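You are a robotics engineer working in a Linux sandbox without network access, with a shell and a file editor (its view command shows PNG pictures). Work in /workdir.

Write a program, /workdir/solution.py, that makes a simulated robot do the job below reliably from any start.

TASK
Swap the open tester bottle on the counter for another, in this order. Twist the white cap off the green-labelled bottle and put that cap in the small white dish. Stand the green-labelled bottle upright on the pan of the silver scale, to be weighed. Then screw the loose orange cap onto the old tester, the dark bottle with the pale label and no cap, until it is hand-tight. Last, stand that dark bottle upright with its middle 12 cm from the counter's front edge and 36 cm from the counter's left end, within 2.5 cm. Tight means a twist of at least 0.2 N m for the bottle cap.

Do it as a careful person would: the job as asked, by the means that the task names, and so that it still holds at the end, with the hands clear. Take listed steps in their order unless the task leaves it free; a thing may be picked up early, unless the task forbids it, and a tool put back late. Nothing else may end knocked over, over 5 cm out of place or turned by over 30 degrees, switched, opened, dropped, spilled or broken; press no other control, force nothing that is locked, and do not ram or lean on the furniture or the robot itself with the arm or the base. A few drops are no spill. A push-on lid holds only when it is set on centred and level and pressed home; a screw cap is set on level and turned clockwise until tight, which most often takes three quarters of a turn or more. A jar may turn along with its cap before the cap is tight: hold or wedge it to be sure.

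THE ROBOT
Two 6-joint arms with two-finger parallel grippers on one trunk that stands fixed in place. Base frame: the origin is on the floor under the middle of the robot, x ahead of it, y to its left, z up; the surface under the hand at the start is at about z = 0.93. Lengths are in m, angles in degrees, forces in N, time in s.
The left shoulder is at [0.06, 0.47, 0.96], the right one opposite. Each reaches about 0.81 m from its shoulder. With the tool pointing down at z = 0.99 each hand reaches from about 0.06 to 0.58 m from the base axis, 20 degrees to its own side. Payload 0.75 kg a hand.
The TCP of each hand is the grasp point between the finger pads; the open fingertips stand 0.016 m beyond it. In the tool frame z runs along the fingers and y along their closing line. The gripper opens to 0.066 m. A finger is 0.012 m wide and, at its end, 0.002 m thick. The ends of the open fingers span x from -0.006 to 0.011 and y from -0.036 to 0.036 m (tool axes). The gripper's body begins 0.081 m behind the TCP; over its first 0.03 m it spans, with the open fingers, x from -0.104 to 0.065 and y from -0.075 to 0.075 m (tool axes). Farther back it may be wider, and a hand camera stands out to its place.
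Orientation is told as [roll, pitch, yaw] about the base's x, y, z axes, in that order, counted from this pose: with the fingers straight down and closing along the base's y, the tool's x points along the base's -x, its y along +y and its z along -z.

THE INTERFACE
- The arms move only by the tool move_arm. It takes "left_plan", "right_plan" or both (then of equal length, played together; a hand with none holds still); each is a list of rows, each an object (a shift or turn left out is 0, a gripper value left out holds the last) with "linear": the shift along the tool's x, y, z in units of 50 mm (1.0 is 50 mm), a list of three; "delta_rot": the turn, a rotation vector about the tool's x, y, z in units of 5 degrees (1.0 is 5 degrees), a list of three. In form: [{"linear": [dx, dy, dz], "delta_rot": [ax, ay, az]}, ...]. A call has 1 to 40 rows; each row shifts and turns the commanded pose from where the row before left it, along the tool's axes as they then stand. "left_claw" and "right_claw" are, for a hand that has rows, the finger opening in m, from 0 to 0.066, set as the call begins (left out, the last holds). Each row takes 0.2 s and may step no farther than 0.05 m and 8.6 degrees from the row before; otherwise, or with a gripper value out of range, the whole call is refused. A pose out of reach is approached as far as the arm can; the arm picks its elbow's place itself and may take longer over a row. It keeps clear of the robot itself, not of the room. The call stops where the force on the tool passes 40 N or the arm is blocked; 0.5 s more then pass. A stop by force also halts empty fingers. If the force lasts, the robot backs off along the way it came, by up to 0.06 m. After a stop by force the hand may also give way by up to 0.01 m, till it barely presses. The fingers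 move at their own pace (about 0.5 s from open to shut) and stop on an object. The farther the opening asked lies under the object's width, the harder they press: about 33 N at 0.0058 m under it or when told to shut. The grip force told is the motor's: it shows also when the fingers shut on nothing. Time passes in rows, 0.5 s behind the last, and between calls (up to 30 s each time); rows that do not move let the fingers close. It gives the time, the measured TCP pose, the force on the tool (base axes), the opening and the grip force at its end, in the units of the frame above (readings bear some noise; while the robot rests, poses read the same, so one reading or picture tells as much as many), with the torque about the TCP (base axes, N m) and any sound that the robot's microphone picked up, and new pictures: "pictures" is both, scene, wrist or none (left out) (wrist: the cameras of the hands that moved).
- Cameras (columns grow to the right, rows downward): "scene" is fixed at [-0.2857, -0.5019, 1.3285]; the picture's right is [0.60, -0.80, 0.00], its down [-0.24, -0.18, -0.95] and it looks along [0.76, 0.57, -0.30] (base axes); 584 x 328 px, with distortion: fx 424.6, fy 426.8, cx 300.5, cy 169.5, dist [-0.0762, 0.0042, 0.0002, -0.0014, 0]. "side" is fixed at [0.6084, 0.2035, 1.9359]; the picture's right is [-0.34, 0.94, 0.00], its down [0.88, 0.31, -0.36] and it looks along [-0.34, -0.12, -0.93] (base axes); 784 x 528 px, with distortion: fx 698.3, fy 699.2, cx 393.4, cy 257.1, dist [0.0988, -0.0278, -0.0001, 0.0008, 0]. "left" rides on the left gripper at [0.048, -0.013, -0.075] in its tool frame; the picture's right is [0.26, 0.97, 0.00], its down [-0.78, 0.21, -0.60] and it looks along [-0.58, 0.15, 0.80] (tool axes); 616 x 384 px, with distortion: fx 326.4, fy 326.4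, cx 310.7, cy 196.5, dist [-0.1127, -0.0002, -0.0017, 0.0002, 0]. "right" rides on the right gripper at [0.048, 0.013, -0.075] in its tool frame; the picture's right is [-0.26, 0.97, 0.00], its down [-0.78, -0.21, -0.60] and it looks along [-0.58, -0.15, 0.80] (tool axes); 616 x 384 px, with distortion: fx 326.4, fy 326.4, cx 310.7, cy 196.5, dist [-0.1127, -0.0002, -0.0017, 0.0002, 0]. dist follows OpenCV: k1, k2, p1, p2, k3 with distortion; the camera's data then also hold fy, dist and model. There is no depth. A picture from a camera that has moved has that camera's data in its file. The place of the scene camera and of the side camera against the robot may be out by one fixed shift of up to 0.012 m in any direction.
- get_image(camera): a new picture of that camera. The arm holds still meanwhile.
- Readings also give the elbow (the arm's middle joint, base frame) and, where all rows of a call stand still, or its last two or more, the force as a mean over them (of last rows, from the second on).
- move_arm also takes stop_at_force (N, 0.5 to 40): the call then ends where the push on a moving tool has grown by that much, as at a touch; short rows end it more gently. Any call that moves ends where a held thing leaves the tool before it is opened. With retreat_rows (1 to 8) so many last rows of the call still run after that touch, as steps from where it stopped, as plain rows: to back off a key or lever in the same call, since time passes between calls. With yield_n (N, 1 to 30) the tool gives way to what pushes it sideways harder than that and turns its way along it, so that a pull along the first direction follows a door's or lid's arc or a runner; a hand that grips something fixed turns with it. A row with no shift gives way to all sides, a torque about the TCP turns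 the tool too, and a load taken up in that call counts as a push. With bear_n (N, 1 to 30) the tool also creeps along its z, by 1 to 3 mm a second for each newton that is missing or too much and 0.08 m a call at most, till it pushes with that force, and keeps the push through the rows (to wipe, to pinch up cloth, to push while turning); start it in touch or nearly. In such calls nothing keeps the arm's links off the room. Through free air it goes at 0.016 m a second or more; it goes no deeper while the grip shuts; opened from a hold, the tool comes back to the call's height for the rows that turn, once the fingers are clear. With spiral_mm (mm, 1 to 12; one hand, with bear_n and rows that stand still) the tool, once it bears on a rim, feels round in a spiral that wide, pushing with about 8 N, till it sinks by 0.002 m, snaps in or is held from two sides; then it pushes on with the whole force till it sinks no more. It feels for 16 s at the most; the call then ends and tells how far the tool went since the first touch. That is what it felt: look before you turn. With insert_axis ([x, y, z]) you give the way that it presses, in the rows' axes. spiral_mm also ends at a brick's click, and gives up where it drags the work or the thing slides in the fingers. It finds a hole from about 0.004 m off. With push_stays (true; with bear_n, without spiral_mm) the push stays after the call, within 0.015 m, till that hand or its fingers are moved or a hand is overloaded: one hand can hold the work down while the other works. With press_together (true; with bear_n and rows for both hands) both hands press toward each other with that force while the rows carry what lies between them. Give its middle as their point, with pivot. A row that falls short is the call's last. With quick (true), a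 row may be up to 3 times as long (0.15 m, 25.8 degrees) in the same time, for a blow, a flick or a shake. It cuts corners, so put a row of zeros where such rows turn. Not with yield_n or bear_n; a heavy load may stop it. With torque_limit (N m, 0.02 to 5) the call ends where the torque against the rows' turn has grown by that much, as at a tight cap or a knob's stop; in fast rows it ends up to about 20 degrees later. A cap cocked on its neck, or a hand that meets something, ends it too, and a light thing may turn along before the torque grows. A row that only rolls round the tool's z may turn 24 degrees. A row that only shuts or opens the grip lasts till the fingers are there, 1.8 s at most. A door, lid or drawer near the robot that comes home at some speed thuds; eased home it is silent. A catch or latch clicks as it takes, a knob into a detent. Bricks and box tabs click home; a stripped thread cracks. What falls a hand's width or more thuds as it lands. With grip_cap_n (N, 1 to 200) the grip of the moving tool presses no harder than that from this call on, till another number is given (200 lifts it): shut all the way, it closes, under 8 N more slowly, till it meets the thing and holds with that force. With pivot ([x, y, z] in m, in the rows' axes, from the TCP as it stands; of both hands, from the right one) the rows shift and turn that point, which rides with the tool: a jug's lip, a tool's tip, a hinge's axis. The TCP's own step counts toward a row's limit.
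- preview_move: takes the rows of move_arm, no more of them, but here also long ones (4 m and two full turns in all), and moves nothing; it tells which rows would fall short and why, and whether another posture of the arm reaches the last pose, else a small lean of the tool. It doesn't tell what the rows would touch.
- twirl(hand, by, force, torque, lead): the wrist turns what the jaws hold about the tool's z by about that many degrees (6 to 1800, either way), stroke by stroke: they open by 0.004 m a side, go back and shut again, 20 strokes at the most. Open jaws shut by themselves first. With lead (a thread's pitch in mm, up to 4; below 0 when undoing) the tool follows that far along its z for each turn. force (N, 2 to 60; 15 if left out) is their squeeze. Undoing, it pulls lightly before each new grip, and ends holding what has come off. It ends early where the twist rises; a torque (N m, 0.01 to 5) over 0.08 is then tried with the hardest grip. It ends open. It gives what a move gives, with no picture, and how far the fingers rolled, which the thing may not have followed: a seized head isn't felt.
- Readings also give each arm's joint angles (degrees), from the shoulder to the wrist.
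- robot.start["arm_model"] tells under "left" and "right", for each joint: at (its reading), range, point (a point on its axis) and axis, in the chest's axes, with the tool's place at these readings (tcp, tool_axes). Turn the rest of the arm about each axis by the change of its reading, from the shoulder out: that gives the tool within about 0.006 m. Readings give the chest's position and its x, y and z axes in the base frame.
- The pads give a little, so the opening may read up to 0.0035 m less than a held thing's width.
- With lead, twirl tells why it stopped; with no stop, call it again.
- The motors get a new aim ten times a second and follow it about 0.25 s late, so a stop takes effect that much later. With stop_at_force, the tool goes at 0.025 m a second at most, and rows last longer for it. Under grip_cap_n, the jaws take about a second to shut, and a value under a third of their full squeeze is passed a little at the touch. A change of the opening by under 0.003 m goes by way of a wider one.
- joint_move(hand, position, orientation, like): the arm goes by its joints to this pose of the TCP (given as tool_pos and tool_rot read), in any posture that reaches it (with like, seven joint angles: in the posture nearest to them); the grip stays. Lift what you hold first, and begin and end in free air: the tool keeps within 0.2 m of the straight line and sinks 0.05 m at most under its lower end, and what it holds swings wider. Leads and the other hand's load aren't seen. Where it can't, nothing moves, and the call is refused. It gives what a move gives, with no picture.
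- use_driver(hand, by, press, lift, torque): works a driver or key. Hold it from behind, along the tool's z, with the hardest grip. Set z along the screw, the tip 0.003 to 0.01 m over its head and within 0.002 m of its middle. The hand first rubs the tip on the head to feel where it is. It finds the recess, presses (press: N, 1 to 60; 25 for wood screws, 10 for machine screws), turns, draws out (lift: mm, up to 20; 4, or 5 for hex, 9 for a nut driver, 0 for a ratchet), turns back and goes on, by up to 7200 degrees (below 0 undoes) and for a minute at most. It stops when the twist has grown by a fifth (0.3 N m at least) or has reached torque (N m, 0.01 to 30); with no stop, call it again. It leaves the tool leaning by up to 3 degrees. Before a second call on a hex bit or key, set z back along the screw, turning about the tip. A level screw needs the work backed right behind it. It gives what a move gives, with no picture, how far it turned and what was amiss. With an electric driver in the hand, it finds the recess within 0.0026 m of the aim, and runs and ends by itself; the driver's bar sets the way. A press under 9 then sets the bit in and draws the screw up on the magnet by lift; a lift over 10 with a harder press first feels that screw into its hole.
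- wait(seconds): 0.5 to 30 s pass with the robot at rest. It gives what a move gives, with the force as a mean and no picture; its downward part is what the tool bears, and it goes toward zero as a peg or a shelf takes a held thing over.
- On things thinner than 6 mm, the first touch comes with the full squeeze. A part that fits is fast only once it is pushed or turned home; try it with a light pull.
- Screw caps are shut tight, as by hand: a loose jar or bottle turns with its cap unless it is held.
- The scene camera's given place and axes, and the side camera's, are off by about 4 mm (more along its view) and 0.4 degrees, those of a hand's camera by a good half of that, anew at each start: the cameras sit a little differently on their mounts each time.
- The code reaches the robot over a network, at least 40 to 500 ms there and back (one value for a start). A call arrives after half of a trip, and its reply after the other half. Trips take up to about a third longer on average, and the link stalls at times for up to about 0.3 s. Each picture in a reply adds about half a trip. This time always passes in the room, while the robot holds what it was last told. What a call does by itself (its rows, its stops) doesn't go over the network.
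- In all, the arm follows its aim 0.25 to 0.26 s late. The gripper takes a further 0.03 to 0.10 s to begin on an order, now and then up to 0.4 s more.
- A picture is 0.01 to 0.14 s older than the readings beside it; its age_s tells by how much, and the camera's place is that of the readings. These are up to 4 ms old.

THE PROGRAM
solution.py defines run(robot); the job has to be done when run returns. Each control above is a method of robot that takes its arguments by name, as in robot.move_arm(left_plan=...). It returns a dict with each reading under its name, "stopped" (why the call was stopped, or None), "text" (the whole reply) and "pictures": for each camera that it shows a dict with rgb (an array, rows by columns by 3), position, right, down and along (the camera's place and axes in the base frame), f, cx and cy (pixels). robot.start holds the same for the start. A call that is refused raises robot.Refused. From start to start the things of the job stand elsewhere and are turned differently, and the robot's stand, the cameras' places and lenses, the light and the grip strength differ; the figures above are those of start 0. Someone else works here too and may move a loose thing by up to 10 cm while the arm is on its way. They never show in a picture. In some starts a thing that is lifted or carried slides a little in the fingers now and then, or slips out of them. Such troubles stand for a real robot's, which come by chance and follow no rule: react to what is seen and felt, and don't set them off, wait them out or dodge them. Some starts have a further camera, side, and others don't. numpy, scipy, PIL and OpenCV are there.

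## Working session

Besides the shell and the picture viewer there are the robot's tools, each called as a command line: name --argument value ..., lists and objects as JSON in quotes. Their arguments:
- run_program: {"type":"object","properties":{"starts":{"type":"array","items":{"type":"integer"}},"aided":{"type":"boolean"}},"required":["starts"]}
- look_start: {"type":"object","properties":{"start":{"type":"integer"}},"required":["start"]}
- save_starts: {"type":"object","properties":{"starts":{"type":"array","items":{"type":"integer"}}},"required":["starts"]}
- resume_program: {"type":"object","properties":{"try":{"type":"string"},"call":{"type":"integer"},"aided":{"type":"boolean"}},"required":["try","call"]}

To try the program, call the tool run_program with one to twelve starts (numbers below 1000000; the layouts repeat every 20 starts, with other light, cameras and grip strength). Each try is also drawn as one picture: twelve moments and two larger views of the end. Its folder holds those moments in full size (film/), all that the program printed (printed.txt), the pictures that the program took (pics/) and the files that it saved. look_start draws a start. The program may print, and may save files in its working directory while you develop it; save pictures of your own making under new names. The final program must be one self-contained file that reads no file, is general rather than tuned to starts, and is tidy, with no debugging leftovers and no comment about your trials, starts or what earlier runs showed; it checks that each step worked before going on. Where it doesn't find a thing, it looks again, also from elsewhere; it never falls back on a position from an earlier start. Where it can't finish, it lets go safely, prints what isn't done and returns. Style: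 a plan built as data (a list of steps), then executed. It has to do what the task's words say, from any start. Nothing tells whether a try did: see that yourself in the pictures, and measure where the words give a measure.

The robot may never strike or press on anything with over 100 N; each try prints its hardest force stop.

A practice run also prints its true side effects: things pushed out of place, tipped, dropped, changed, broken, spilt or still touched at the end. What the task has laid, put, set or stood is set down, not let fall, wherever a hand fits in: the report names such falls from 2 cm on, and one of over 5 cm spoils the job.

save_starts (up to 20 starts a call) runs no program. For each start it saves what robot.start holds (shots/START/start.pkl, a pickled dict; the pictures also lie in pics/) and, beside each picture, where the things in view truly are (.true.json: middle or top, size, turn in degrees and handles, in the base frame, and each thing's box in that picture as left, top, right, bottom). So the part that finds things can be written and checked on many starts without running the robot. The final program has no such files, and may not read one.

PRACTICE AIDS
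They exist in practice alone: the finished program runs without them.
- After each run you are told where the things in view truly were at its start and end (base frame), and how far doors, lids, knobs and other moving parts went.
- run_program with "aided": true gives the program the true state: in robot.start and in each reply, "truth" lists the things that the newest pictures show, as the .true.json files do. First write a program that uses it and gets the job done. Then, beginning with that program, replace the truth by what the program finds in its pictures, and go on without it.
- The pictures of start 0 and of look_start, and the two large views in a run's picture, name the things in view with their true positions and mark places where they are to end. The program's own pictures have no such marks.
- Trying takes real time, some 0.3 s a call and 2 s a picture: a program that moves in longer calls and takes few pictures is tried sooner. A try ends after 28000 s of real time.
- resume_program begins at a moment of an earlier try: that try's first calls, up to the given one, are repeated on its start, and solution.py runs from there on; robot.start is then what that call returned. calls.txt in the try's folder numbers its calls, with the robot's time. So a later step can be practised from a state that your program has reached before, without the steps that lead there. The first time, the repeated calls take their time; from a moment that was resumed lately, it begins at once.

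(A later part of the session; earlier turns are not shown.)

```bash
cd /workdir; ls; ls src dev runs; wc -l src/*.py dev/*.py; cat src/a_head.py src/b_shapes.py
```

```text
dev
pics
runs
shots
solution.py
src
start0
v
dev:
_m.py
ba.py
core.py
det.py
eng.py
fing.py
harness.py
hooks.py
kin.py
lib.py
mk.py
replay.py
t1.py
t2.py
t3.py
x_a.py
x_survey.py
xbase.py

runs:
003_start0
003_start5
004_start0
005_start0
005_start11
005_start12
005_start13
005_start16
005_start2
005_start3
005_start7
006_start0
007_start0
008_start0
009_start0
010_start0
010_start3

src:
a_head.py
b_shapes.py
c_est.py
d_arm.py
e_world.py
f_hands.py
g_job.py
    71 src/a_head.py
   200 src/b_shapes.py
   285 src/c_est.py
   251 src/d_arm.py
   204 src/e_world.py
   198 src/f_hands.py
   169 src/g_job.py
   896 dev/_m.py
    69 dev/ba.py
     6 dev/core.py
    36 dev/det.py
    90 dev/eng.py
    62 dev/fing.py
    24 dev/harness.py
    18 dev/hooks.py
    24 dev/kin.py
    36 dev/lib.py
     5 dev/mk.py
    47 dev/replay.py
    44 dev/t1.py
    30 dev/t2.py
    22 dev/t3.py
    19 dev/x_a.py
    15 dev/x_survey.py
    64 dev/xbase.py
  2885 total
"""Swap the tester bottle: uncap and weigh the green bottle, cap the dark one and stand it in its place.

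One hand holds a bottle from the side while the other turns its cap from above. The arms' readings are
off by some degrees, so the outlines of the things, of the counter and of the fingers are fitted to
every picture, and one least-squares estimate gives both their places and the arms' true poses.
Lengths are in m and angles in radians, unless a name or a call says degrees.
"""
from dataclasses import dataclass, field

import cv2
import numpy as np
from scipy.spatial.distance import cdist
from scipy.spatial.transform import Rotation

COUNTER_Z = 0.93
GOAL_FROM_FRONT, GOAL_FROM_LEFT = 0.12, 0.36
DEG = np.pi / 180
EX, EY, EZ = np.eye(3)
TOOL_DOWN = np.diag([-1.0, 1.0, -1.0])


class Trouble(Exception):
    """A step did not work out."""


def turn(vector):
    return cv2.Rodrigues(np.asarray(vector, float))[0]


def turn_of(matrix):
    return Rotation.from_matrix(matrix).as_rotvec()


def norm(vector):
    return np.linalg.norm(vector, axis=-1)


def unit(vector):
    return vector / np.maximum(norm(vector), 1e-12)[..., None]


def squared_up(matrix):
    u, _, v = np.linalg.svd(matrix)
    return u @ v


def composed(outer, inner):
    """Poses are (axes, origin); `inner` is given in the axes of `outer`."""
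    return outer[0] @ inner[0], outer[1] + outer[0] @ inner[1]


def seen_from(outer, pose):
    return outer[0].T @ pose[0], (pose[1] - outer[1]) @ outer[0]


def bearing(vector):
    return np.arctan2(vector[1], vector[0])


def level(angle):
    """The level unit vector(s) at that bearing."""
    return np.stack([np.cos(angle), np.sin(angle), np.zeros_like(angle)], -1)


def wrapped(angle):
    return (angle + np.pi) % (2 * np.pi) - np.pi


def apart(a, b):
    """The level distance between two points."""
    return norm((np.asarray(a) - b)[..., :2])


# ---------------------------------------------------------------- what the things look like

LIGHT, GREEN, WARM = range(3)  # picture channels: brightness, green less red, red less blue
EDGE = np.dtype([("at", float, 3), ("along", float, 3), ("out", float, 3), ("channel", int),
                 ("step", float), ("signed", bool), ("tag", int)])
STEEP = 3.5  # a wall seen more steeply than this, in height for distance, shows no edges


def edge_points(at, along, out, channel, step, signed=True):
    """Outline points. Going the way of `out`, the channel changes by about `step`."""
    points = np.zeros(len(at), EDGE)
    points["at"], points["along"], points["out"] = at, along, out
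    points["channel"], points["step"], points["signed"] = channel, step, signed
    return points


def straight(a, b, out, channel, step, count, signed=True):
    a, b = np.array(a, float), np.array(b, float)
    return edge_points(np.linspace(a, b, count), unit(b - a), out, channel, step, signed)


def arc(middle, radius, angles, out, channel, step, signed=True):
    radial = level(angles)
    return edge_points(middle + radius * radial, level(angles + np.pi / 2), radial if out is None else out,
                       channel, step, signed)


@dataclass
class Shape:
    """A body of revolution about its z axis, with its foot at the origin.

    profile: (z, radius) of the body.
    rings: (kind, z, radius, channel, step). A "band" runs round the wall and is seen on the near side,
        a "rim" is seen whole from above, and of a "back" only the far side shows.
    walls: (z from, z to, radius, channel, step) of silhouettes.
    marks: outline points that do not depend on the view.
    noise: how well the outline is known, in pixels.
    """
    profile: list = field(default_factory=list)
    rings: list = field(default_factory=list)
    walls: list = field(default_factory=list)
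    marks: list = field(default_factory=list)
    noise: float = 1.2

    @property
    def height(self):
        return self.profile[-1][0]

    @property
    def radius(self):
        return max(r for _, r in self.profile)

    def topped(self, other, z):
        """This shape with another one on it at that height."""
        return Shape([p for p in self.profile if p[0] < z] + [(z + a, r) for a, r in other.profile],
                     self.rings + [(k, z + a, *rest) for k, a, *rest in other.rings],
                     self.walls + [(z + a, z + b, *rest) for a, b, *rest in other.walls])

    def holds(self, points, margin=0.0006):
        if not self.profile:
            return np.zeros(points.shape[:-1], bool)
        zs, radii = np.transpose(self.profile)
        z = points[..., 2]
        return (z > margin) & (z < zs[-1] - margin) & (norm(points[..., :2]) < np.interp(z, zs, radii) - margin)

    def skin(self):
        """Points on the body, for telling how near it comes to others."""
        return np.vstack([z * EZ + r * level(np.linspace(0, 2 * np.pi, 12, endpoint=False)) for z, r in self.profile])

    def gap(self, points):
        """How far the nearest of these points is from the body."""
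        zs = np.linspace(0, self.height, 12)
        beside = np.maximum(norm(points[:, None, :2]) - np.interp(zs, *np.transpose(self.profile)), 0)
        return np.hypot(beside, points[:, 2:] - zs).min()

    def outline(self, eye):
        """The outline seen from `eye`, both in the shape's own axes."""
        facing, distance = bearing(eye), norm(eye[:2])
        parts = list(self.marks)
        for kind, z, radius, *look in self.rings:
            half = np.arccos(min(radius / distance, 1))
            if kind == "band" and eye[2] - z < STEEP * (distance - radius):
                parts.append(arc(z * EZ, radius, facing + np.linspace(-0.85, 0.85, 14) * half, EZ, *look))
            elif kind != "band" and eye[2] - z > 0.15 * distance:
                span = 0.96 * np.pi if kind == "rim" else 0.93 * (np.pi - half)
                angles = facing + np.pi + np.linspace(-span, span, 24 if kind == "rim" else 18)
                parts.append(arc(z * EZ, radius, angles, None, *look))
            else:
                parts.append(np.zeros(0, EDGE))
        for low, high, radius, channel, step in self.walls:
            if eye[2] - high < STEEP * (distance - radius):
                sides = level(facing + np.array([-1, 1]) * np.arccos(radius / distance))
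                count = 2 + int((high - low) / 0.005)
                parts.append(np.concatenate([straight(radius * s + low * EZ, radius * s + high * EZ, s, channel, step, count)
                                             for s in sides]))
        for i, part in enumerate(parts):
            part["tag"] = i
        return np.concatenate(parts or [np.zeros(0, EDGE)])


def rectangle(middle, half_x, half_y, channel, step, count, signed=True, part=0.8):
    sides = [(EX * half_x, EY * half_y), (-EX * half_x, EY * half_y), (EY * half_y, EX * half_x), (-EY * half_y, EX * half_x)]
    return [straight(middle + out - part * along, middle + out + part * along, unit(out), channel, step, count, signed)
            for out, along in sides]


WHITE_CAP = Shape([(0, 0.0205), (0.018, 0.0205)], [("rim", 0.0174, 0.0204, LIGHT, 0.07, False)])
GREEN_BODY = Shape([(0, 0.024), (0.003, 0.026), (0.060, 0.026), (0.068, 0.017), (0.088, 0.017)],
                   [("band", 0.0033, 0.0257, GREEN, 0.13), ("band", 0.0575, 0.0256, GREEN, -0.15)],
                   [(0.006, 0.054, 0.026, GREEN, -0.09)])
WHITE_CAP_Z = 0.074
GREEN_CAPPED = GREEN_BODY.topped(WHITE_CAP, WHITE_CAP_Z)

ORANGE_CAP = Shape([(0, 0.0203), (0.0125, 0.0203)],
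                   [("band", 0.0006, 0.0197, WARM, 0.3), ("back", 0.0121, 0.0201, WARM, -0.45)],
                   [(0.003, 0.010, 0.0198, WARM, -0.3)])
DARK_BODY = Shape([(0, 0.024), (0.003, 0.0253), (0.072, 0.0253), (0.083, 0.017), (0.097, 0.017)],
                  [("band", 0.0037, 0.0250, LIGHT, 0.3), ("band", 0.0667, 0.0253, LIGHT, -0.45)],
                  [(0.068, 0.072, 0.0251, LIGHT, 0.4), (0.008, 0.061, 0.0253, GREEN, -0.035)])
DARK_OPEN = Shape(DARK_BODY.profile,
                  DARK_BODY.rings + [("band", 0.084, 0.0197, LIGHT, 0.35), ("band", 0.087, 0.0175, LIGHT, -0.35),
                                     ("band", 0.097, 0.0172, LIGHT, 0.45), ("back", 0.097, 0.0172, LIGHT, -0.2)],
                  DARK_BODY.walls)
ORANGE_CAP_Z = 0.086
DARK_CAPPED = DARK_BODY.topped(ORANGE_CAP, ORANGE_CAP_Z)

DISH = Shape([(0, 0.028), (0.012, 0.040), (0.034, 0.0495)], [("rim", 0.034, 0.0495, WARM, -0.04)], noise=3)
DISH_FLOOR = 0.010


class Scale(Shape):
    def gap(self, points):
        return norm(np.maximum(np.c_[abs(points[:, :2]) - SCALE_HALF, points[:, 2] - SCALE_TOP], 0)).min()


SCALE_TOP, SCALE_HALF, PAN_MIDDLE = 0.018, np.array([0.110, 0.085]), np.array([0.018, 0, 0.018])
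TARE_AT = np.array([-0.086, -0.055, 0.0194])
TARE_RING = np.linspace(0, 2 * np.pi, 14, endpoint=False)
TARE_KEY = Shape(marks=[arc(TARE_AT * EZ, 0.009, TARE_RING, None, LIGHT, 0.3)])
SCALE = Scale(marks=[arc(TARE_AT, 0.009, TARE_RING, None, LIGHT, 0.3),
                     *rectangle(np.array([-0.0865, 0, SCALE_TOP]), 0.012, 0.030, GREEN, -0.06, 4),
                     *rectangle(SCALE_TOP * EZ, *(SCALE_HALF - 0.001), LIGHT, 0.12, 10, signed=False)], noise=2.5)

# The counter's origin is its front left corner; its top lies ahead and to the right of that.
FRONT_EDGE = straight((0, -0.01, 0), (0, -0.9, 0), -EX, LIGHT, -0.4, 60)
LEFT_EDGE = straight((0.01, 0, 0), (0.5, 0, 0), EY, LIGHT, -0.4, 40)


class Counter(Shape):
    def gap(self, points):
        """The counter is no obstacle: every grasp is made to clear it."""
        return 1.0

    def outline(self, eye):
        """An edge counts only where its face, which would pass for it, is turned away."""
        return np.concatenate([FRONT_EDGE[:0]] + [FRONT_EDGE] * int(eye[0] > -0.02) + [LEFT_EDGE] * int(eye[1] < 0.02))


def block_points(*spans):
    return np.stack(np.meshgrid(*(np.linspace(a, b, 2 + int((b - a) / 0.025)) for a, b in spans)), -1).reshape(-1, 3)


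# The gripper's body in the tool's axes: the rail, the hand camera, the block opposite to it and the wrist.
HAND_BODY = np.vstack([block_points((-0.025, 0.025), (-0.075, 0.075), (-0.105, -0.081)),
                       block_points((0.04, 0.065), (-0.02, 0.02), (-0.095, -0.072)),
                       block_points((-0.11, -0.062), (-0.022, 0.022), (-0.124, -0.1)),
                       block_points((-0.036, 0.036), (-0.036, 0.036), (-0.2, -0.126))])


class Fingers(Shape):
    """Both fingers at an opening, in the tool's axes."""
    Z = [-0.085, -0.066, -0.058, -0.045, 0.0155]
    BACK = [-0.025, -0.025, -0.028, -0.023, -0.001]
    FRONT = [0.022, 0.026, 0.033, 0.023, 0.0085]
    INNER = [0.006, 0.006, 0.005, 0.004, 0.0]
    OUTER = [0.030, 0.028, 0.027, 0.027, 0.002]

    def __init__(self, opening):
        super().__init__()
        self.half = opening / 2
        for side in (-1, 1):
            def at(x, y, z):
                return x, side * (y + self.half), z
            self.marks += [straight(at(-0.00235, 0.00014, 0.012), at(-0.01954, 0.00488, -0.035), -EX, LIGHT, 0.5, 12),
                           straight(at(0.00918, 0.00358, 0.012), at(0.01402, 0.01370, -0.012), side * EY, LIGHT, 0.5, 8),
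                           straight(at(0.0, -0.00015, 0.01544), at(0.006, -0.00015, 0.01544), EZ, LIGHT, 0.5, 4)]

    def skin(self):
        """Points on the fingers' backs and on the gripper's body."""
        zs = np.linspace(-0.066, self.Z[-1], 7)
        back, front, outer = (np.interp(zs, self.Z, v) for v in (self.BACK, self.FRONT, self.OUTER))
        return np.vstack([HAND_BODY] + [np.c_[x, side * (outer + self.half), zs] for x in (back, front) for side in (-1, 1)])

    def holds(self, points, margin=0.0006):
        x, y, z = points[..., 0], abs(points[..., 1]) - self.half, points[..., 2]
        back, front, inner, outer = (np.interp(z, self.Z, v) for v in (self.BACK, self.FRONT, self.INNER, self.OUTER))
        return ((z > self.Z[0]) & (z < self.Z[-1] - margin) & (x > back + margin) & (x < front - margin)
                & (y > inner + margin) & (y < outer - margin))
```

```bash
cd /workdir; cat src/c_est.py
```

```text
# ---------------------------------------------------------------- the joint estimate

class Belief:
    """A Gaussian belief about all unknowns: the arms' and cameras' errors and the places of things."""

    def __init__(self):
        self.x, self.mean, self.weight = np.zeros(0), np.zeros(0), np.zeros((0, 0))

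    def add(self, spreads):
        """New unknowns around zero; gives their indices."""
        old, count = len(self.x), len(spreads)
        self.x, self.mean = np.r_[self.x, np.zeros(count)], np.r_[self.mean, np.zeros(count)]
        self.weight = np.pad(self.weight, (0, count))
        self.weight[old:, old:] = np.diag(np.maximum(spreads, 1e-6) ** -2.0)
        return np.arange(old, old + count)

    def fit(self, sightings, tolerance, keep=False):
        """Robust Gauss-Newton steps; with `keep` the sightings become part of the belief."""
        for _ in range(4):
            weight, pull = self.weight.copy(), self.weight @ (self.mean - self.x)
            for sighting in sightings:
                misses, slopes, index = sighting.linearised()
                trust = sighting.strength / sighting.shape.noise ** 2 / (1 + (misses / tolerance) ** 2)
                np.add.at(weight, np.ix_(index, index), slopes.T @ (slopes * trust[:, None]))
                np.add.at(pull, index, -slopes.T @ (misses * trust))
            self.x = self.x + np.linalg.solve(weight, pull)
        if keep:
            self.mean, self.weight = self.x.copy(), weight


class Frame:
    """A pose within a parent frame (or the base frame), with six unknowns: a small turn and a shift."""

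    def __init__(self, belief, axes, origin, index, parent=None):
        self.belief, self.axes, self.origin, self.index, self.parent = belief, axes, np.array(origin, float), index, parent

    def within(self, parent):
        return Frame(self.belief, self.axes, self.origin, self.index, parent)

    def local(self):
        x = self.belief.x[self.index]
        return turn(x[:3]) @ self.axes, self.origin + x[3:]

    def pose(self):
        return self.chain()[:2]

    def chain(self):
        """Axes, origin, the unknowns it depends on, and the twist about the base's origin for each."""
        outer, start, index, twists = self.parent.chain() if self.parent else (np.eye(3), 0, [], np.zeros((0, 6)))
        axes, origin = self.local()
        origin = start + outer @ origin
        own = np.block([[outer.T, np.cross(origin, outer.T)], [np.zeros((3, 3)), outer.T]])
        return outer @ axes, origin, np.r_[index, self.index].astype(int), np.vstack([twists, own])


class HandFrame:
    """The true pose of a hand at one moment: its joints' readings, the arm's errors and a little play."""

    def __init__(self, arm):
        self.arm, self.joints, self.opening = arm, arm.joints, arm.opening
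        self.play = arm.belief.add(JOINT_PLAY)
        self.index = np.r_[arm.errors, self.play]
        self.basis = np.hstack([arm.error_basis(self.joints), np.eye(6)])

    def pose(self):
        return self.chain()[:2]

    def chain(self):
        axes, origin, spins, pivots = self.arm.forward(self.joints + self.basis @ self.arm.belief.x[self.index])
        return axes, origin, self.index, self.basis.T @ np.hstack([spins, np.cross(pivots, spins)])


def sample(image, pixels):
    pixels = pixels.astype(np.float32)
    return cv2.remap(image, pixels[..., 0], pixels[..., 1], cv2.INTER_LINEAR)


class Picture:
    """One picture with its camera's frame, and the search for outlines in it."""

    def __init__(self, shot, frame):
        self.frame, self.rgb = frame, shot["rgb"]
        self.focal = np.array([shot["f"], shot.get("fy", shot["f"])])
        self.centre = np.array([shot["cx"], shot["cy"]])
        self.bend = np.array(shot.get("dist", np.zeros(5)), float)
        colours = self.rgb.astype(np.float32)
        light = colours.mean(2)
        colours /= np.maximum(np.median(colours[light >= np.percentile(light, 75)], 0), 1)
        red, green, blue = np.moveaxis(colours, 2, 0)
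        self.channels = [colours.mean(2), green - red, red - blue]
        self.slopes = {blur: [self.slope(c, blur) for c in self.channels] for blur in (0.8, 1.8)}
        self.clear = np.pad(np.ones(np.array(light.shape) - 6, np.float32), 3)
        self.solids = []

    @staticmethod
    def slope(channel, blur):
        """The gradient, scaled so that a sharp step gives about its height."""
        smooth = cv2.GaussianBlur(channel, (0, 0), blur)
        gain = 2.5 * np.hypot(blur, 1.0) / 8
        return np.dstack([cv2.Sobel(smooth, cv2.CV_32F, 1, 0), cv2.Sobel(smooth, cv2.CV_32F, 0, 1)]) * np.float32(gain)

    def pixels(self, seen):
        """Where points, given in the camera's axes, show; those out of view go far outside."""
        depth = np.maximum(seen[..., 2], 1e-3)
        x, y = seen[..., 0] / depth, seen[..., 1] / depth
        k1, k2, p1, p2, k3 = self.bend
        r2 = x * x + y * y
        gain = 1 + r2 * (k1 + r2 * (k2 + r2 * k3))
        bent = np.stack([x * gain + 2 * p1 * x * y + p2 * (r2 + 2 * x * x),
                         y * gain + p1 * (r2 + 2 * y * y) + 2 * p2 * x * y], -1)
        return np.where(r2[..., None] < 2.4, bent * self.focal + self.centre, -1e4)

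    def relative(self, pose):
        """A pose in the camera's axes."""
        return seen_from(self.frame.pose(), pose)

    def mask(self, shape, pose):
        """Leave out the part of the picture that this solid, close to the lens, covers."""
        axes, origin = self.relative(pose)
        height, width = self.clear.shape
        grid = np.mgrid[2:height:4, 2:width:4][::-1].transpose(1, 2, 0).astype(float)
        lens = np.array([[self.focal[0], 0, self.centre[0]], [0, self.focal[1], self.centre[1]], [0, 0, 1]])
        flat = cv2.undistortPoints(grid.reshape(-1, 1, 2), lens, self.bend).reshape(grid.shape)
        rays = np.dstack([flat, np.ones(grid.shape[:2])])
        covered = np.zeros(grid.shape[:2], bool)
        for depth in np.arange(0.015, 0.115, 0.002):
            covered |= shape.holds((rays * depth - origin) @ axes, -0.0008)
        covered = cv2.resize(covered.astype(np.uint8), (width, height), interpolation=cv2.INTER_NEAREST)
        self.clear = self.clear * (1 - cv2.dilate(covered, np.ones((5, 5), np.uint8)))

    def outline(self, shape, pose, own=None):
        """The outline points of a shape at that pose which no solid hides."""
        axes, origin = pose
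        eye = self.frame.pose()[1]
        points = shape.outline((eye - origin) @ axes)
        at = points["at"] @ axes.T + origin
        steps = np.minimum(np.r_[0.002:0.02:0.002, 0.02:0.22:0.006], norm(eye - at)[:, None])
        rays = at[:, None] + unit(eye - at)[:, None] * steps[..., None]
        shown = np.ones(len(at), bool)
        for solid, (turned, base) in [(shape, pose)] + [(s, p) for name, s, p in self.solids if name != own]:
            shown &= ~solid.holds((rays - base) @ turned).any(1)
        return points[shown]

    def place(self, points, pose):
        """Camera coordinates, pixels and outward normals of outline points."""
        axes, origin = self.relative(pose)
        seen = points["at"] @ axes.T + origin
        pixels = self.pixels(seen)
        along = unit(self.pixels(seen + 1e-4 * points["along"] @ axes.T) - pixels)
        normals = along[:, ::-1] * [-1, 1]
        outward = self.pixels(seen + 1e-4 * points["out"] @ axes.T) - pixels
        return seen, pixels, normals * np.sign((outward * normals).sum(1))[:, None]

    def response(self, points, pixels, normals, blur):
        """How well each pixel (one row a point) looks like that point's edge; 1 is as expected."""
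        slope = np.zeros(pixels.shape, np.float32)
        for channel in set(points["channel"]):
            rows = points["channel"] == channel
            slope[rows] = sample(self.slopes[blur][channel], pixels[rows])
        across = (slope[..., 0] * normals[:, :1] + slope[..., 1] * normals[:, 1:]) * np.sign(points["step"])[:, None]
        along = slope[..., 0] * normals[:, 1:] - slope[..., 1] * normals[:, :1]
        return np.where(points["signed"][:, None], across, abs(across)) / abs(points["step"])[:, None], \
            abs(along) / abs(points["step"])[:, None]

    def scores(self, points, pose, shifts, masked=True):
        """How well the outline fits at each of these shifts (base axes)."""
        seen, _, normals = self.place(points, pose)
        pixels = self.pixels(seen[:, None] + (shifts @ self.frame.pose()[0])[None])
        across, along = self.response(points, pixels, normals, 1.8)
        clear = sample(self.clear, pixels) if masked else np.ones(across.shape)
        return (np.clip(across - along, 0, 1) * clear).sum(0) / (clear.sum(0) + 0.35 * (1 - clear).sum(0) + 3)

    def nudged(self, shape, pose, reach, own=None, masked=True):
        """The pose shifted, by up to `reach` along each of the base's axes, to where the shape fits best."""
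        points = self.outline(shape, pose, own)
        if not len(points):
            return pose
        step = max(2.5 * norm(self.relative(pose)[1]) / self.focal[0], 0.001)
        shifts = np.stack(np.meshgrid(*(np.linspace(-r, r, 1 + 2 * int(r / step + 0.5)) for r in reach)), -1).reshape(-1, 3)
        scores = self.scores(points[::1 + len(points) // 80], pose, shifts, masked)
        return pose[0], pose[1] + shifts[(scores - 0.03 * norm(shifts) / max(reach)).argmax()]

    def search(self, shape, pose, reach, own=None):
        """The best places for a shape within a level reach (x, y) of a pose, as (score, pose)."""
        axes, middle = pose
        eye = self.frame.pose()[1]
        counts = np.ceil(np.asarray(reach) / 0.03).astype(int)
        half = reach / counts
        found = []
        for cell in np.ndindex(*counts):
            origin = middle + np.r_[(2 * np.array(cell) + 1 - counts) * half, 0]
            pixel = self.pixels(self.relative((axes, origin))[1])
            if (abs(pixel - self.centre) > self.centre + 0.09 * self.focal / norm(origin - eye)).any():
                continue
            points = self.outline(shape, (axes, origin), own)
            if len(points) < 10:
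                continue
            points = points[::1 + len(points) // 60]
            step = max(2.5 * norm(origin - eye) / self.focal[0], 0.0008)
            x, y = np.meshgrid(*(np.linspace(-h, h, 2 + int(2 * h / step)) for h in half))
            shifts = np.c_[x.ravel(), y.ravel(), np.zeros(x.size)]
            scores = self.scores(points, (axes, origin), shifts)
            found.append((scores.max(), (axes, origin + shifts[scores.argmax()])))
        return sorted(found, key=lambda f: -f[0])


class Sighting:
    """A shape's outline points matched to edges in one picture."""

    def __init__(self, picture, shape, name, frame=None, masked=True):
        self.picture, self.shape, self.name, self.frame, self.masked = picture, shape, name, frame, masked
        self.quality, self.count, self.pose = 0.0, 0, None

    @property
    def sure(self):
        return self.quality > 0.42 and self.count >= 12

    @property
    def weight(self):
        return self.quality ** 2 * self.count

    def match(self, reach, pose=None):
        """Find each point's edge within `reach` pixels of where the pose puts it."""
        picture, pose = self.picture, pose or self.frame.pose()
        points = picture.outline(self.shape, pose, self.name)
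        _, pixels, normals = picture.place(points, pose)
        shown = (pixels > 3).all(1) & (pixels < np.array(picture.clear.shape[::-1]) - 4).all(1)
        if self.masked and shown.any():
            shown &= sample(picture.clear, pixels[None])[0] > 0.9
        points, pixels, normals = points[shown], pixels[shown], normals[shown]
        self.points, self.edges, self.normals, self.strength = points, pixels, normals, np.zeros(len(points))
        self.quality, self.count, self.shown = 0.0, 0, len(points)
        if not len(points):
            return self
        offsets = np.arange(-reach - 0.5, reach + 0.6, 0.5)
        across, along = picture.response(points, pixels[:, None] + normals[:, None] * offsets[:, None], normals, 0.8)
        before, here, after = across[:, :-2], across[:, 1:-1], across[:, 2:]
        peaks = np.where((here >= before) & (here > after) & (here > 1.2 * along[:, 1:-1]), np.minimum(here, 1), 0)
        best = np.arange(len(points)), (peaks * np.exp(-0.5 * (offsets[1:-1] / reach) ** 2)).argmax(1)
        bow = np.minimum(before[best] - 2 * here[best] + after[best], -1e-6)
        offset = offsets[1:-1][best[1]] + np.clip(0.25 * (before[best] - after[best]) / bow, -0.25, 0.25)
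        self.edges = pixels + normals * offset[:, None]
        self.strength = np.where(peaks[best] > 0.3, peaks[best], 0)
        close = self.strength * (abs(offset) < 1.6)
        self.count, self.quality = int((close > 0).sum()), close.sum() / (len(points) + 4)
        return self

    def slopes(self, pose):
        """Each point's miss in pixels, and how it changes with a twist about the base's origin."""
        axes, origin = self.picture.frame.pose()
        at = self.points["at"] @ pose[0].T + pose[1]
        seen = (at - origin) @ axes
        pixels = self.picture.pixels(seen)
        change = (self.picture.pixels(seen[:, None] + 1e-5 * axes) - pixels[:, None]) / 1e-5
        gradient = (change * self.normals[:, None]).sum(2)
        return ((pixels - self.edges) * self.normals).sum(1), np.hstack([np.cross(at, gradient), gradient])

    def misfit(self):
        """By how many pixels the outline, as the belief has it, mostly misses the edges."""
        return np.percentile(abs(self.slopes(self.frame.pose())[0][self.strength > 0]), 70)

    def linearised(self):
        axes, origin, index, twists = self.frame.chain()
        _, _, camera_index, camera_twists = self.picture.frame.chain()
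        misses, slopes = self.slopes((axes, origin))
        return misses, slopes @ np.vstack([twists, -camera_twists]).T, np.r_[index, camera_index]

    def snap(self, pose, spreads, reaches=(5, 3, 2)):
        """Fit the pose to this picture alone, within these spreads of turn and shift."""
        axes, origin = pose
        moved = np.zeros(6)
        for reach in reaches:
            self.match(reach, (axes, origin))
            for _ in range(2):
                misses, slopes = self.slopes((axes, origin))
                slopes[:, :3] -= np.cross(origin, slopes[:, 3:])
                trust = self.strength / (1 + (misses / (0.35 * reach)) ** 2)
                prior = np.maximum(spreads, 1e-6) ** -2.0
                step = np.linalg.solve(slopes.T @ (slopes * trust[:, None]) + np.diag(prior),
                                       -slopes.T @ (misses * trust) - prior * moved)
                axes, origin, moved = turn(step[:3]) @ axes, origin + step[3:], moved + step
        self.pose = axes, origin
        return self.match(reaches[-1], self.pose)
```

```bash
cd /workdir; cat src/d_arm.py
```

```text
# ---------------------------------------------------------------- the arms

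JOINTS = [0, 1, 3, 4, 5, 6]  # of the seven readings; the third is no real joint
JOINT_OFFSET = np.array([0.6, 0.8, 1.0, 2.0, 2.0, 3.0]) * DEG  # spreads of the readings' errors
JOINT_SAG = np.array([0.15, 0.3, 1.0, 1.0]) * DEG  # of the second to fifth joint, for each N m of weight
JOINT_PLAY = np.array([0.1, 0.15, 0.15, 0.3, 0.3, 0.4]) * DEG
# Friction leaves a joint behind its aim by about this much, moving down and up its scale,
# and the shoulder by more for each N m that it bears.
LAG = np.array([[-0.12, -0.6, -0.65, -0.1, -0.25, -0.2], [0.12, 0.5, 0.1, 0.1, 0.15, 0.2]]) * DEG
LOAD_LAG = np.outer([-0.24, -0.12], np.eye(6)[1]) * DEG
STILL = {"linear": [0, 0, 0], "delta_rot": [0, 0, 0]}
TILT, SPIN = 3, 4
SPARE = 0.018  # the arm is never stretched closer than this to its full length
OPEN = 0.066


def stance_at(point, tilt=0.0, spin=0.0):
    """A hand's pose in its arm's upright plane: the TCP, the tilt from straight down, the spin about the tool's z."""
    return np.r_[point, tilt, spin]


def shifted(stance, shift):
    return stance + np.r_[shift, 0, 0]


def spun(stance, spin):
    return np.r_[stance[:SPIN], spin]


def shot_pose(shot):
    return squared_up(np.array([shot["right"], shot["down"], shot["along"]], float).T), np.array(shot["position"], float)


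def tool_pose(reply, name):
    axes = Rotation.from_euler("xyz", reply[name + "_tool_rot"], degrees=True).as_matrix() @ TOOL_DOWN
    return axes, np.array(reply[name + "_tool_pos"], float)


class Kinematics:
    """An arm's geometry, and its true pose as the readings and the belief give it."""

    def __init__(self, start, name, belief):
        model, chest = start["arm_model"][name], np.array(start["chest position"])
        self.name, self.belief = name, belief
        self.home = np.radians(model["at"])[JOINTS]
        self.limits = np.radians(model["range"])[JOINTS]
        self.pivots, self.spins = np.array(model["point"])[JOINTS] + chest, unit(np.array(model["axis"])[JOINTS])
        self.home_pose = squared_up(np.transpose(model["tool_axes"])), model["tcp"] + chest
        self.shoulder = self.pivots[1]
        self.links = norm(np.diff([self.shoulder, self.pivots[2], self.pivots[4], self.home_pose[1]], axis=0))
        flat = self.home * [1, 1, 1, 0, 1, 1]
        self.zero = flat - self.angles_at(self.stance_of(self.forward(flat)[:2]))
        self.errors = belief.add(np.r_[JOINT_OFFSET, JOINT_SAG])
        self.joints, self.frame = self.home, None
        self.read(start)
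        (axes, origin), (eye_axes, eye) = tool_pose(start, name), shot_pose(start["pictures"][name])
        self.camera = Frame(belief, axes.T @ eye_axes, (eye - origin) @ axes, belief.add([0.25 * DEG] * 3 + [0.0025] * 3))

    def read(self, reply):
        """Take in a reply's readings; the tool's position refines the rounded joint angles."""
        joints = np.radians(reply[self.name + "_joint angles"])[JOINTS]
        _, origin, spins, pivots = self.forward(joints)
        levers = np.cross(spins, origin - pivots)
        self.joints = joints + levers @ np.linalg.solve(levers.T @ levers + 0.03 * np.eye(3),
                                                        tool_pose(reply, self.name)[1] - origin)
        self.opening, self.grip = reply[self.name + "_gripper_width"], reply[self.name + "_gripper_force"]
        self.moment = np.array(reply[self.name + "_moment"])

    def forward(self, joints):
        """The tool's axes and origin at these joint angles, and each joint's axis and a point on it."""
        axes, shift, spins, pivots = np.eye(3), np.zeros(3), [], []
        for spin, pivot, angle in zip(self.spins, self.pivots, joints - self.home):
            spins.append(axes @ spin)
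            pivots.append(axes @ pivot + shift)
            axes = axes @ turn(spin * angle)
            shift = pivots[-1] - axes @ pivot
        return axes @ self.home_pose[0], axes @ self.home_pose[1] + shift, np.array(spins), np.array(pivots)

    def pose_at(self, stance):
        heading = turn(EZ * bearing(stance[:3] - self.shoulder))
        return heading @ turn(-EY * stance[TILT]) @ TOOL_DOWN @ turn(EZ * stance[SPIN]), stance[:3]

    def stance_of(self, pose):
        axes = turn(-EZ * bearing(pose[1] - self.shoulder)) @ pose[0]
        tilt = np.arctan2(axes[0, 2], -axes[2, 2])
        return stance_at(pose[1], tilt, bearing(axes[:, 0] @ turn(-EY * tilt) @ TOOL_DOWN))

    def bringing(self, inside, point, tilt, spin=0.0):
        """The stance that brings a point given in the tool's axes to a point in the room."""
        stance = stance_at(point, tilt, spin)
        for _ in range(4):
            stance[:3] = point - self.pose_at(stance)[0] @ inside
        return stance

    def backed(self, stance, distance):
        return shifted(stance, -distance * self.pose_at(stance)[0][:, 2])

    def drawn_in(self, stance):
        """The stance, brought toward the shoulder if it is out of reach."""
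        while self.spare(stance) < SPARE:
            stance = shifted(stance, -0.003 * level(bearing(stance[:3] - self.shoulder)))
        return stance

    def wrist_bend(self, stance):
        return self.zero[4] + self.angles_at(stance)[4]

    def wrist_at(self, stance):
        """The wrist's place in the arm's plane, as a complex number from the shoulder."""
        out = stance[:3] - self.shoulder
        return norm(out[:2]) + 1j * (out[2] + self.links[2] * np.exp(1j * stance[TILT]))

    def angles_at(self, stance):
        wrist, (upper, fore, _) = self.wrist_at(stance), self.links
        rise = np.angle(wrist) + np.arccos(min((abs(wrist) ** 2 + upper ** 2 - fore ** 2) / (2 * upper * abs(wrist)), 1))
        slope = np.angle(wrist - upper * np.exp(1j * rise))
        return np.array([bearing(stance[:3] - self.shoulder) * self.spins[0, 2], -rise, rise - slope, 0,
                         slope - stance[TILT], stance[SPIN] * self.spins[5] @ self.home_pose[0][:, 2]])

    def joints_at(self, stance):
        """What the joints read when the hand truly has that stance."""
        joints = self.zero + self.angles_at(stance)
        return joints - self.error(joints)

    def spare(self, stance):
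        """How much farther the arm could stretch."""
        return self.links[:2].sum() - abs(self.wrist_at(stance))

    def error_basis(self, joints):
        """How each of the arm's unknown errors bends each joint: fixed offsets, and sag under the links' weight."""
        axes, origin, spins, pivots = self.forward(joints)
        weights = [(8, (pivots[1] + pivots[2]) / 2, 1), (12, (pivots[2] + pivots[4]) / 2, 2), (7, origin - 0.1 * axes[:, 2], 4)]
        basis = np.eye(6, 10)
        for j in range(1, 5):
            basis[j, 5 + j] = sum(np.cross(at - pivots[j], -load * EZ) @ spins[j] for load, at, last in weights if j <= last)
        return basis

    def hand(self):
        """The hand's frame now; it is the same frame for as long as the arm has not moved."""
        if self.frame is None or abs(self.frame.joints - self.joints).max() > 0.15 * DEG:
            self.frame = HandFrame(self)
        return self.frame

    def error(self, joints):
        """True less read joint angles; the play found in the last picture holds near that posture."""
        error = self.error_basis(joints) @ self.belief.x[self.errors]
        if self.frame is not None:
            error += self.belief.x[self.frame.play] * np.exp(-(norm((joints - self.frame.joints)[:5]) / (25 * DEG)) ** 2)
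        return error

    def pose(self):
        return self.forward(self.joints + self.error(self.joints))[:2]

    def stance(self):
        return self.stance_of(self.pose())


class Arm(Kinematics):
    """Moves an arm through stances, aiming each joint ahead by what its friction will hold back."""

    def __init__(self, robot, name, belief, team):
        super().__init__(robot.start, name, belief)
        self.robot, self.team = robot, team
        self.aim, self.lag, self.way = self.joints, LAG.copy(), np.zeros(6, int)
        self.stopped, self.load, self.adrift = None, None, True

    def call(self, control, **arguments):
        try:
            reply = getattr(self.robot, control)(**arguments)
        except self.robot.Refused as refusal:
            raise Trouble(f"the {self.name} arm refused a move: {refusal}") from None
        for arm in self.team:
            arm.read(reply)
        self.stopped = reply["stopped"]
        if self.stopped:
            self.aim, self.adrift = self.joints + self.lags(self.joints).mean(0), True
        return reply

    def play(self, rows, claw=None, **options):
        if claw is not None:
            options[self.name + "_claw"] = float(claw)
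        return self.call("move_arm", **{self.name + "_plan": rows}, **options)

    def rows_to(self, aim):
        """Rows from the last aim to a new one."""
        (axes, origin), (to_axes, to) = self.forward(self.aim)[:2], self.forward(aim)[:2]
        rotation = turn_of(axes.T @ to_axes)
        count = int(max(norm(to - origin) / 0.045, norm(rotation) / (8 * DEG))) + 1
        self.aim = aim
        return [{"linear": ((to - origin) @ axes @ turn(rotation * i / count) / count / 0.05).tolist(),
                 "delta_rot": (rotation / count / (5 * DEG)).tolist()} for i in range(count)]

    def swing(self, stance):
        """Go by the joints, whatever the wrist's posture; for an empty hand high above the counter."""
        aim = self.joints_at(stance)
        axes, origin = self.forward(aim)[:2]
        angles = Rotation.from_matrix(axes @ TOOL_DOWN).as_euler("xyz", degrees=True)
        self.aim, self.adrift = aim, False
        self.call("joint_move", hand=self.name, position=origin.tolist(), orientation=angles.tolist(),
                  like=np.degrees(np.insert(aim, 2, 0)).tolist())

    def lags(self, joints):
        return self.lag + LOAD_LAG * self.error_basis(joints)[1, 6]

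    def follow(self, *stances, pace=0.025, learn=True, **options):
        """Go through the stances in straight lines, by `pace` a row."""
        rows, last, rested = [], self.stance(), self.joints
        lag, self.way = self.aim - self.joints, np.zeros(6, int)
        for stance in stances:
            count = int(max(norm((stance - last)[:3]) / pace, abs(stance - last)[3:].max() / (7 * DEG))) + 1
            for between in np.linspace(last, stance, count + 1)[1:]:
                joints = self.joints_at(between)
                moving = abs(joints - rested) > 0.1 * DEG
                self.way = np.where(moving, np.sign(joints - rested), self.way)
                down, up = self.lags(joints)
                lag = np.where(moving, np.where(self.way > 0, up, down), lag)
                rested = np.where(moving, joints, rested)
                rows += self.rows_to(joints + lag)
            last = stance
        rows.append(STILL)
        for part in np.array_split(rows, len(rows) // 41 + 1):
            self.play(list(part), **options)
            if self.stopped:
                return
        if learn:
            surprise = np.array([self.way < 0, self.way > 0]) * (self.aim - self.joints - self.lags(self.joints))
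            self.lag = np.clip(self.lag + 0.5 * surprise, LAG - 0.8 * DEG, LAG + 0.8 * DEG)

    def miss(self, stance):
        """How far the hand is from a stance; a turn counts by what it does 5 cm away."""
        (axes, origin), (to_axes, to) = self.pose(), self.pose_at(stance)
        return np.hypot(norm(to - origin), 0.05 * norm(turn_of(axes.T @ to_axes)))

    def settle(self, stance, tolerance=0.002, tries=5):
        for _ in range(tries):
            if self.miss(stance) < tolerance:
                break
            self.follow(stance)

    def set_claw(self, opening):
        self.play([STILL] * 3, claw=opening)

    def skin(self, stance=None):
        """Points on the hand and on what it holds, now or at a stance."""
        axes, origin = self.pose() if stance is None else self.pose_at(stance)
        points = Fingers(self.opening if self.load else OPEN).skin()
        if self.load:
            turned, foot = self.load.base.local()
            points = np.vstack([points, self.load.shape.skin() @ turned.T + foot])
        return points @ axes.T + origin
```

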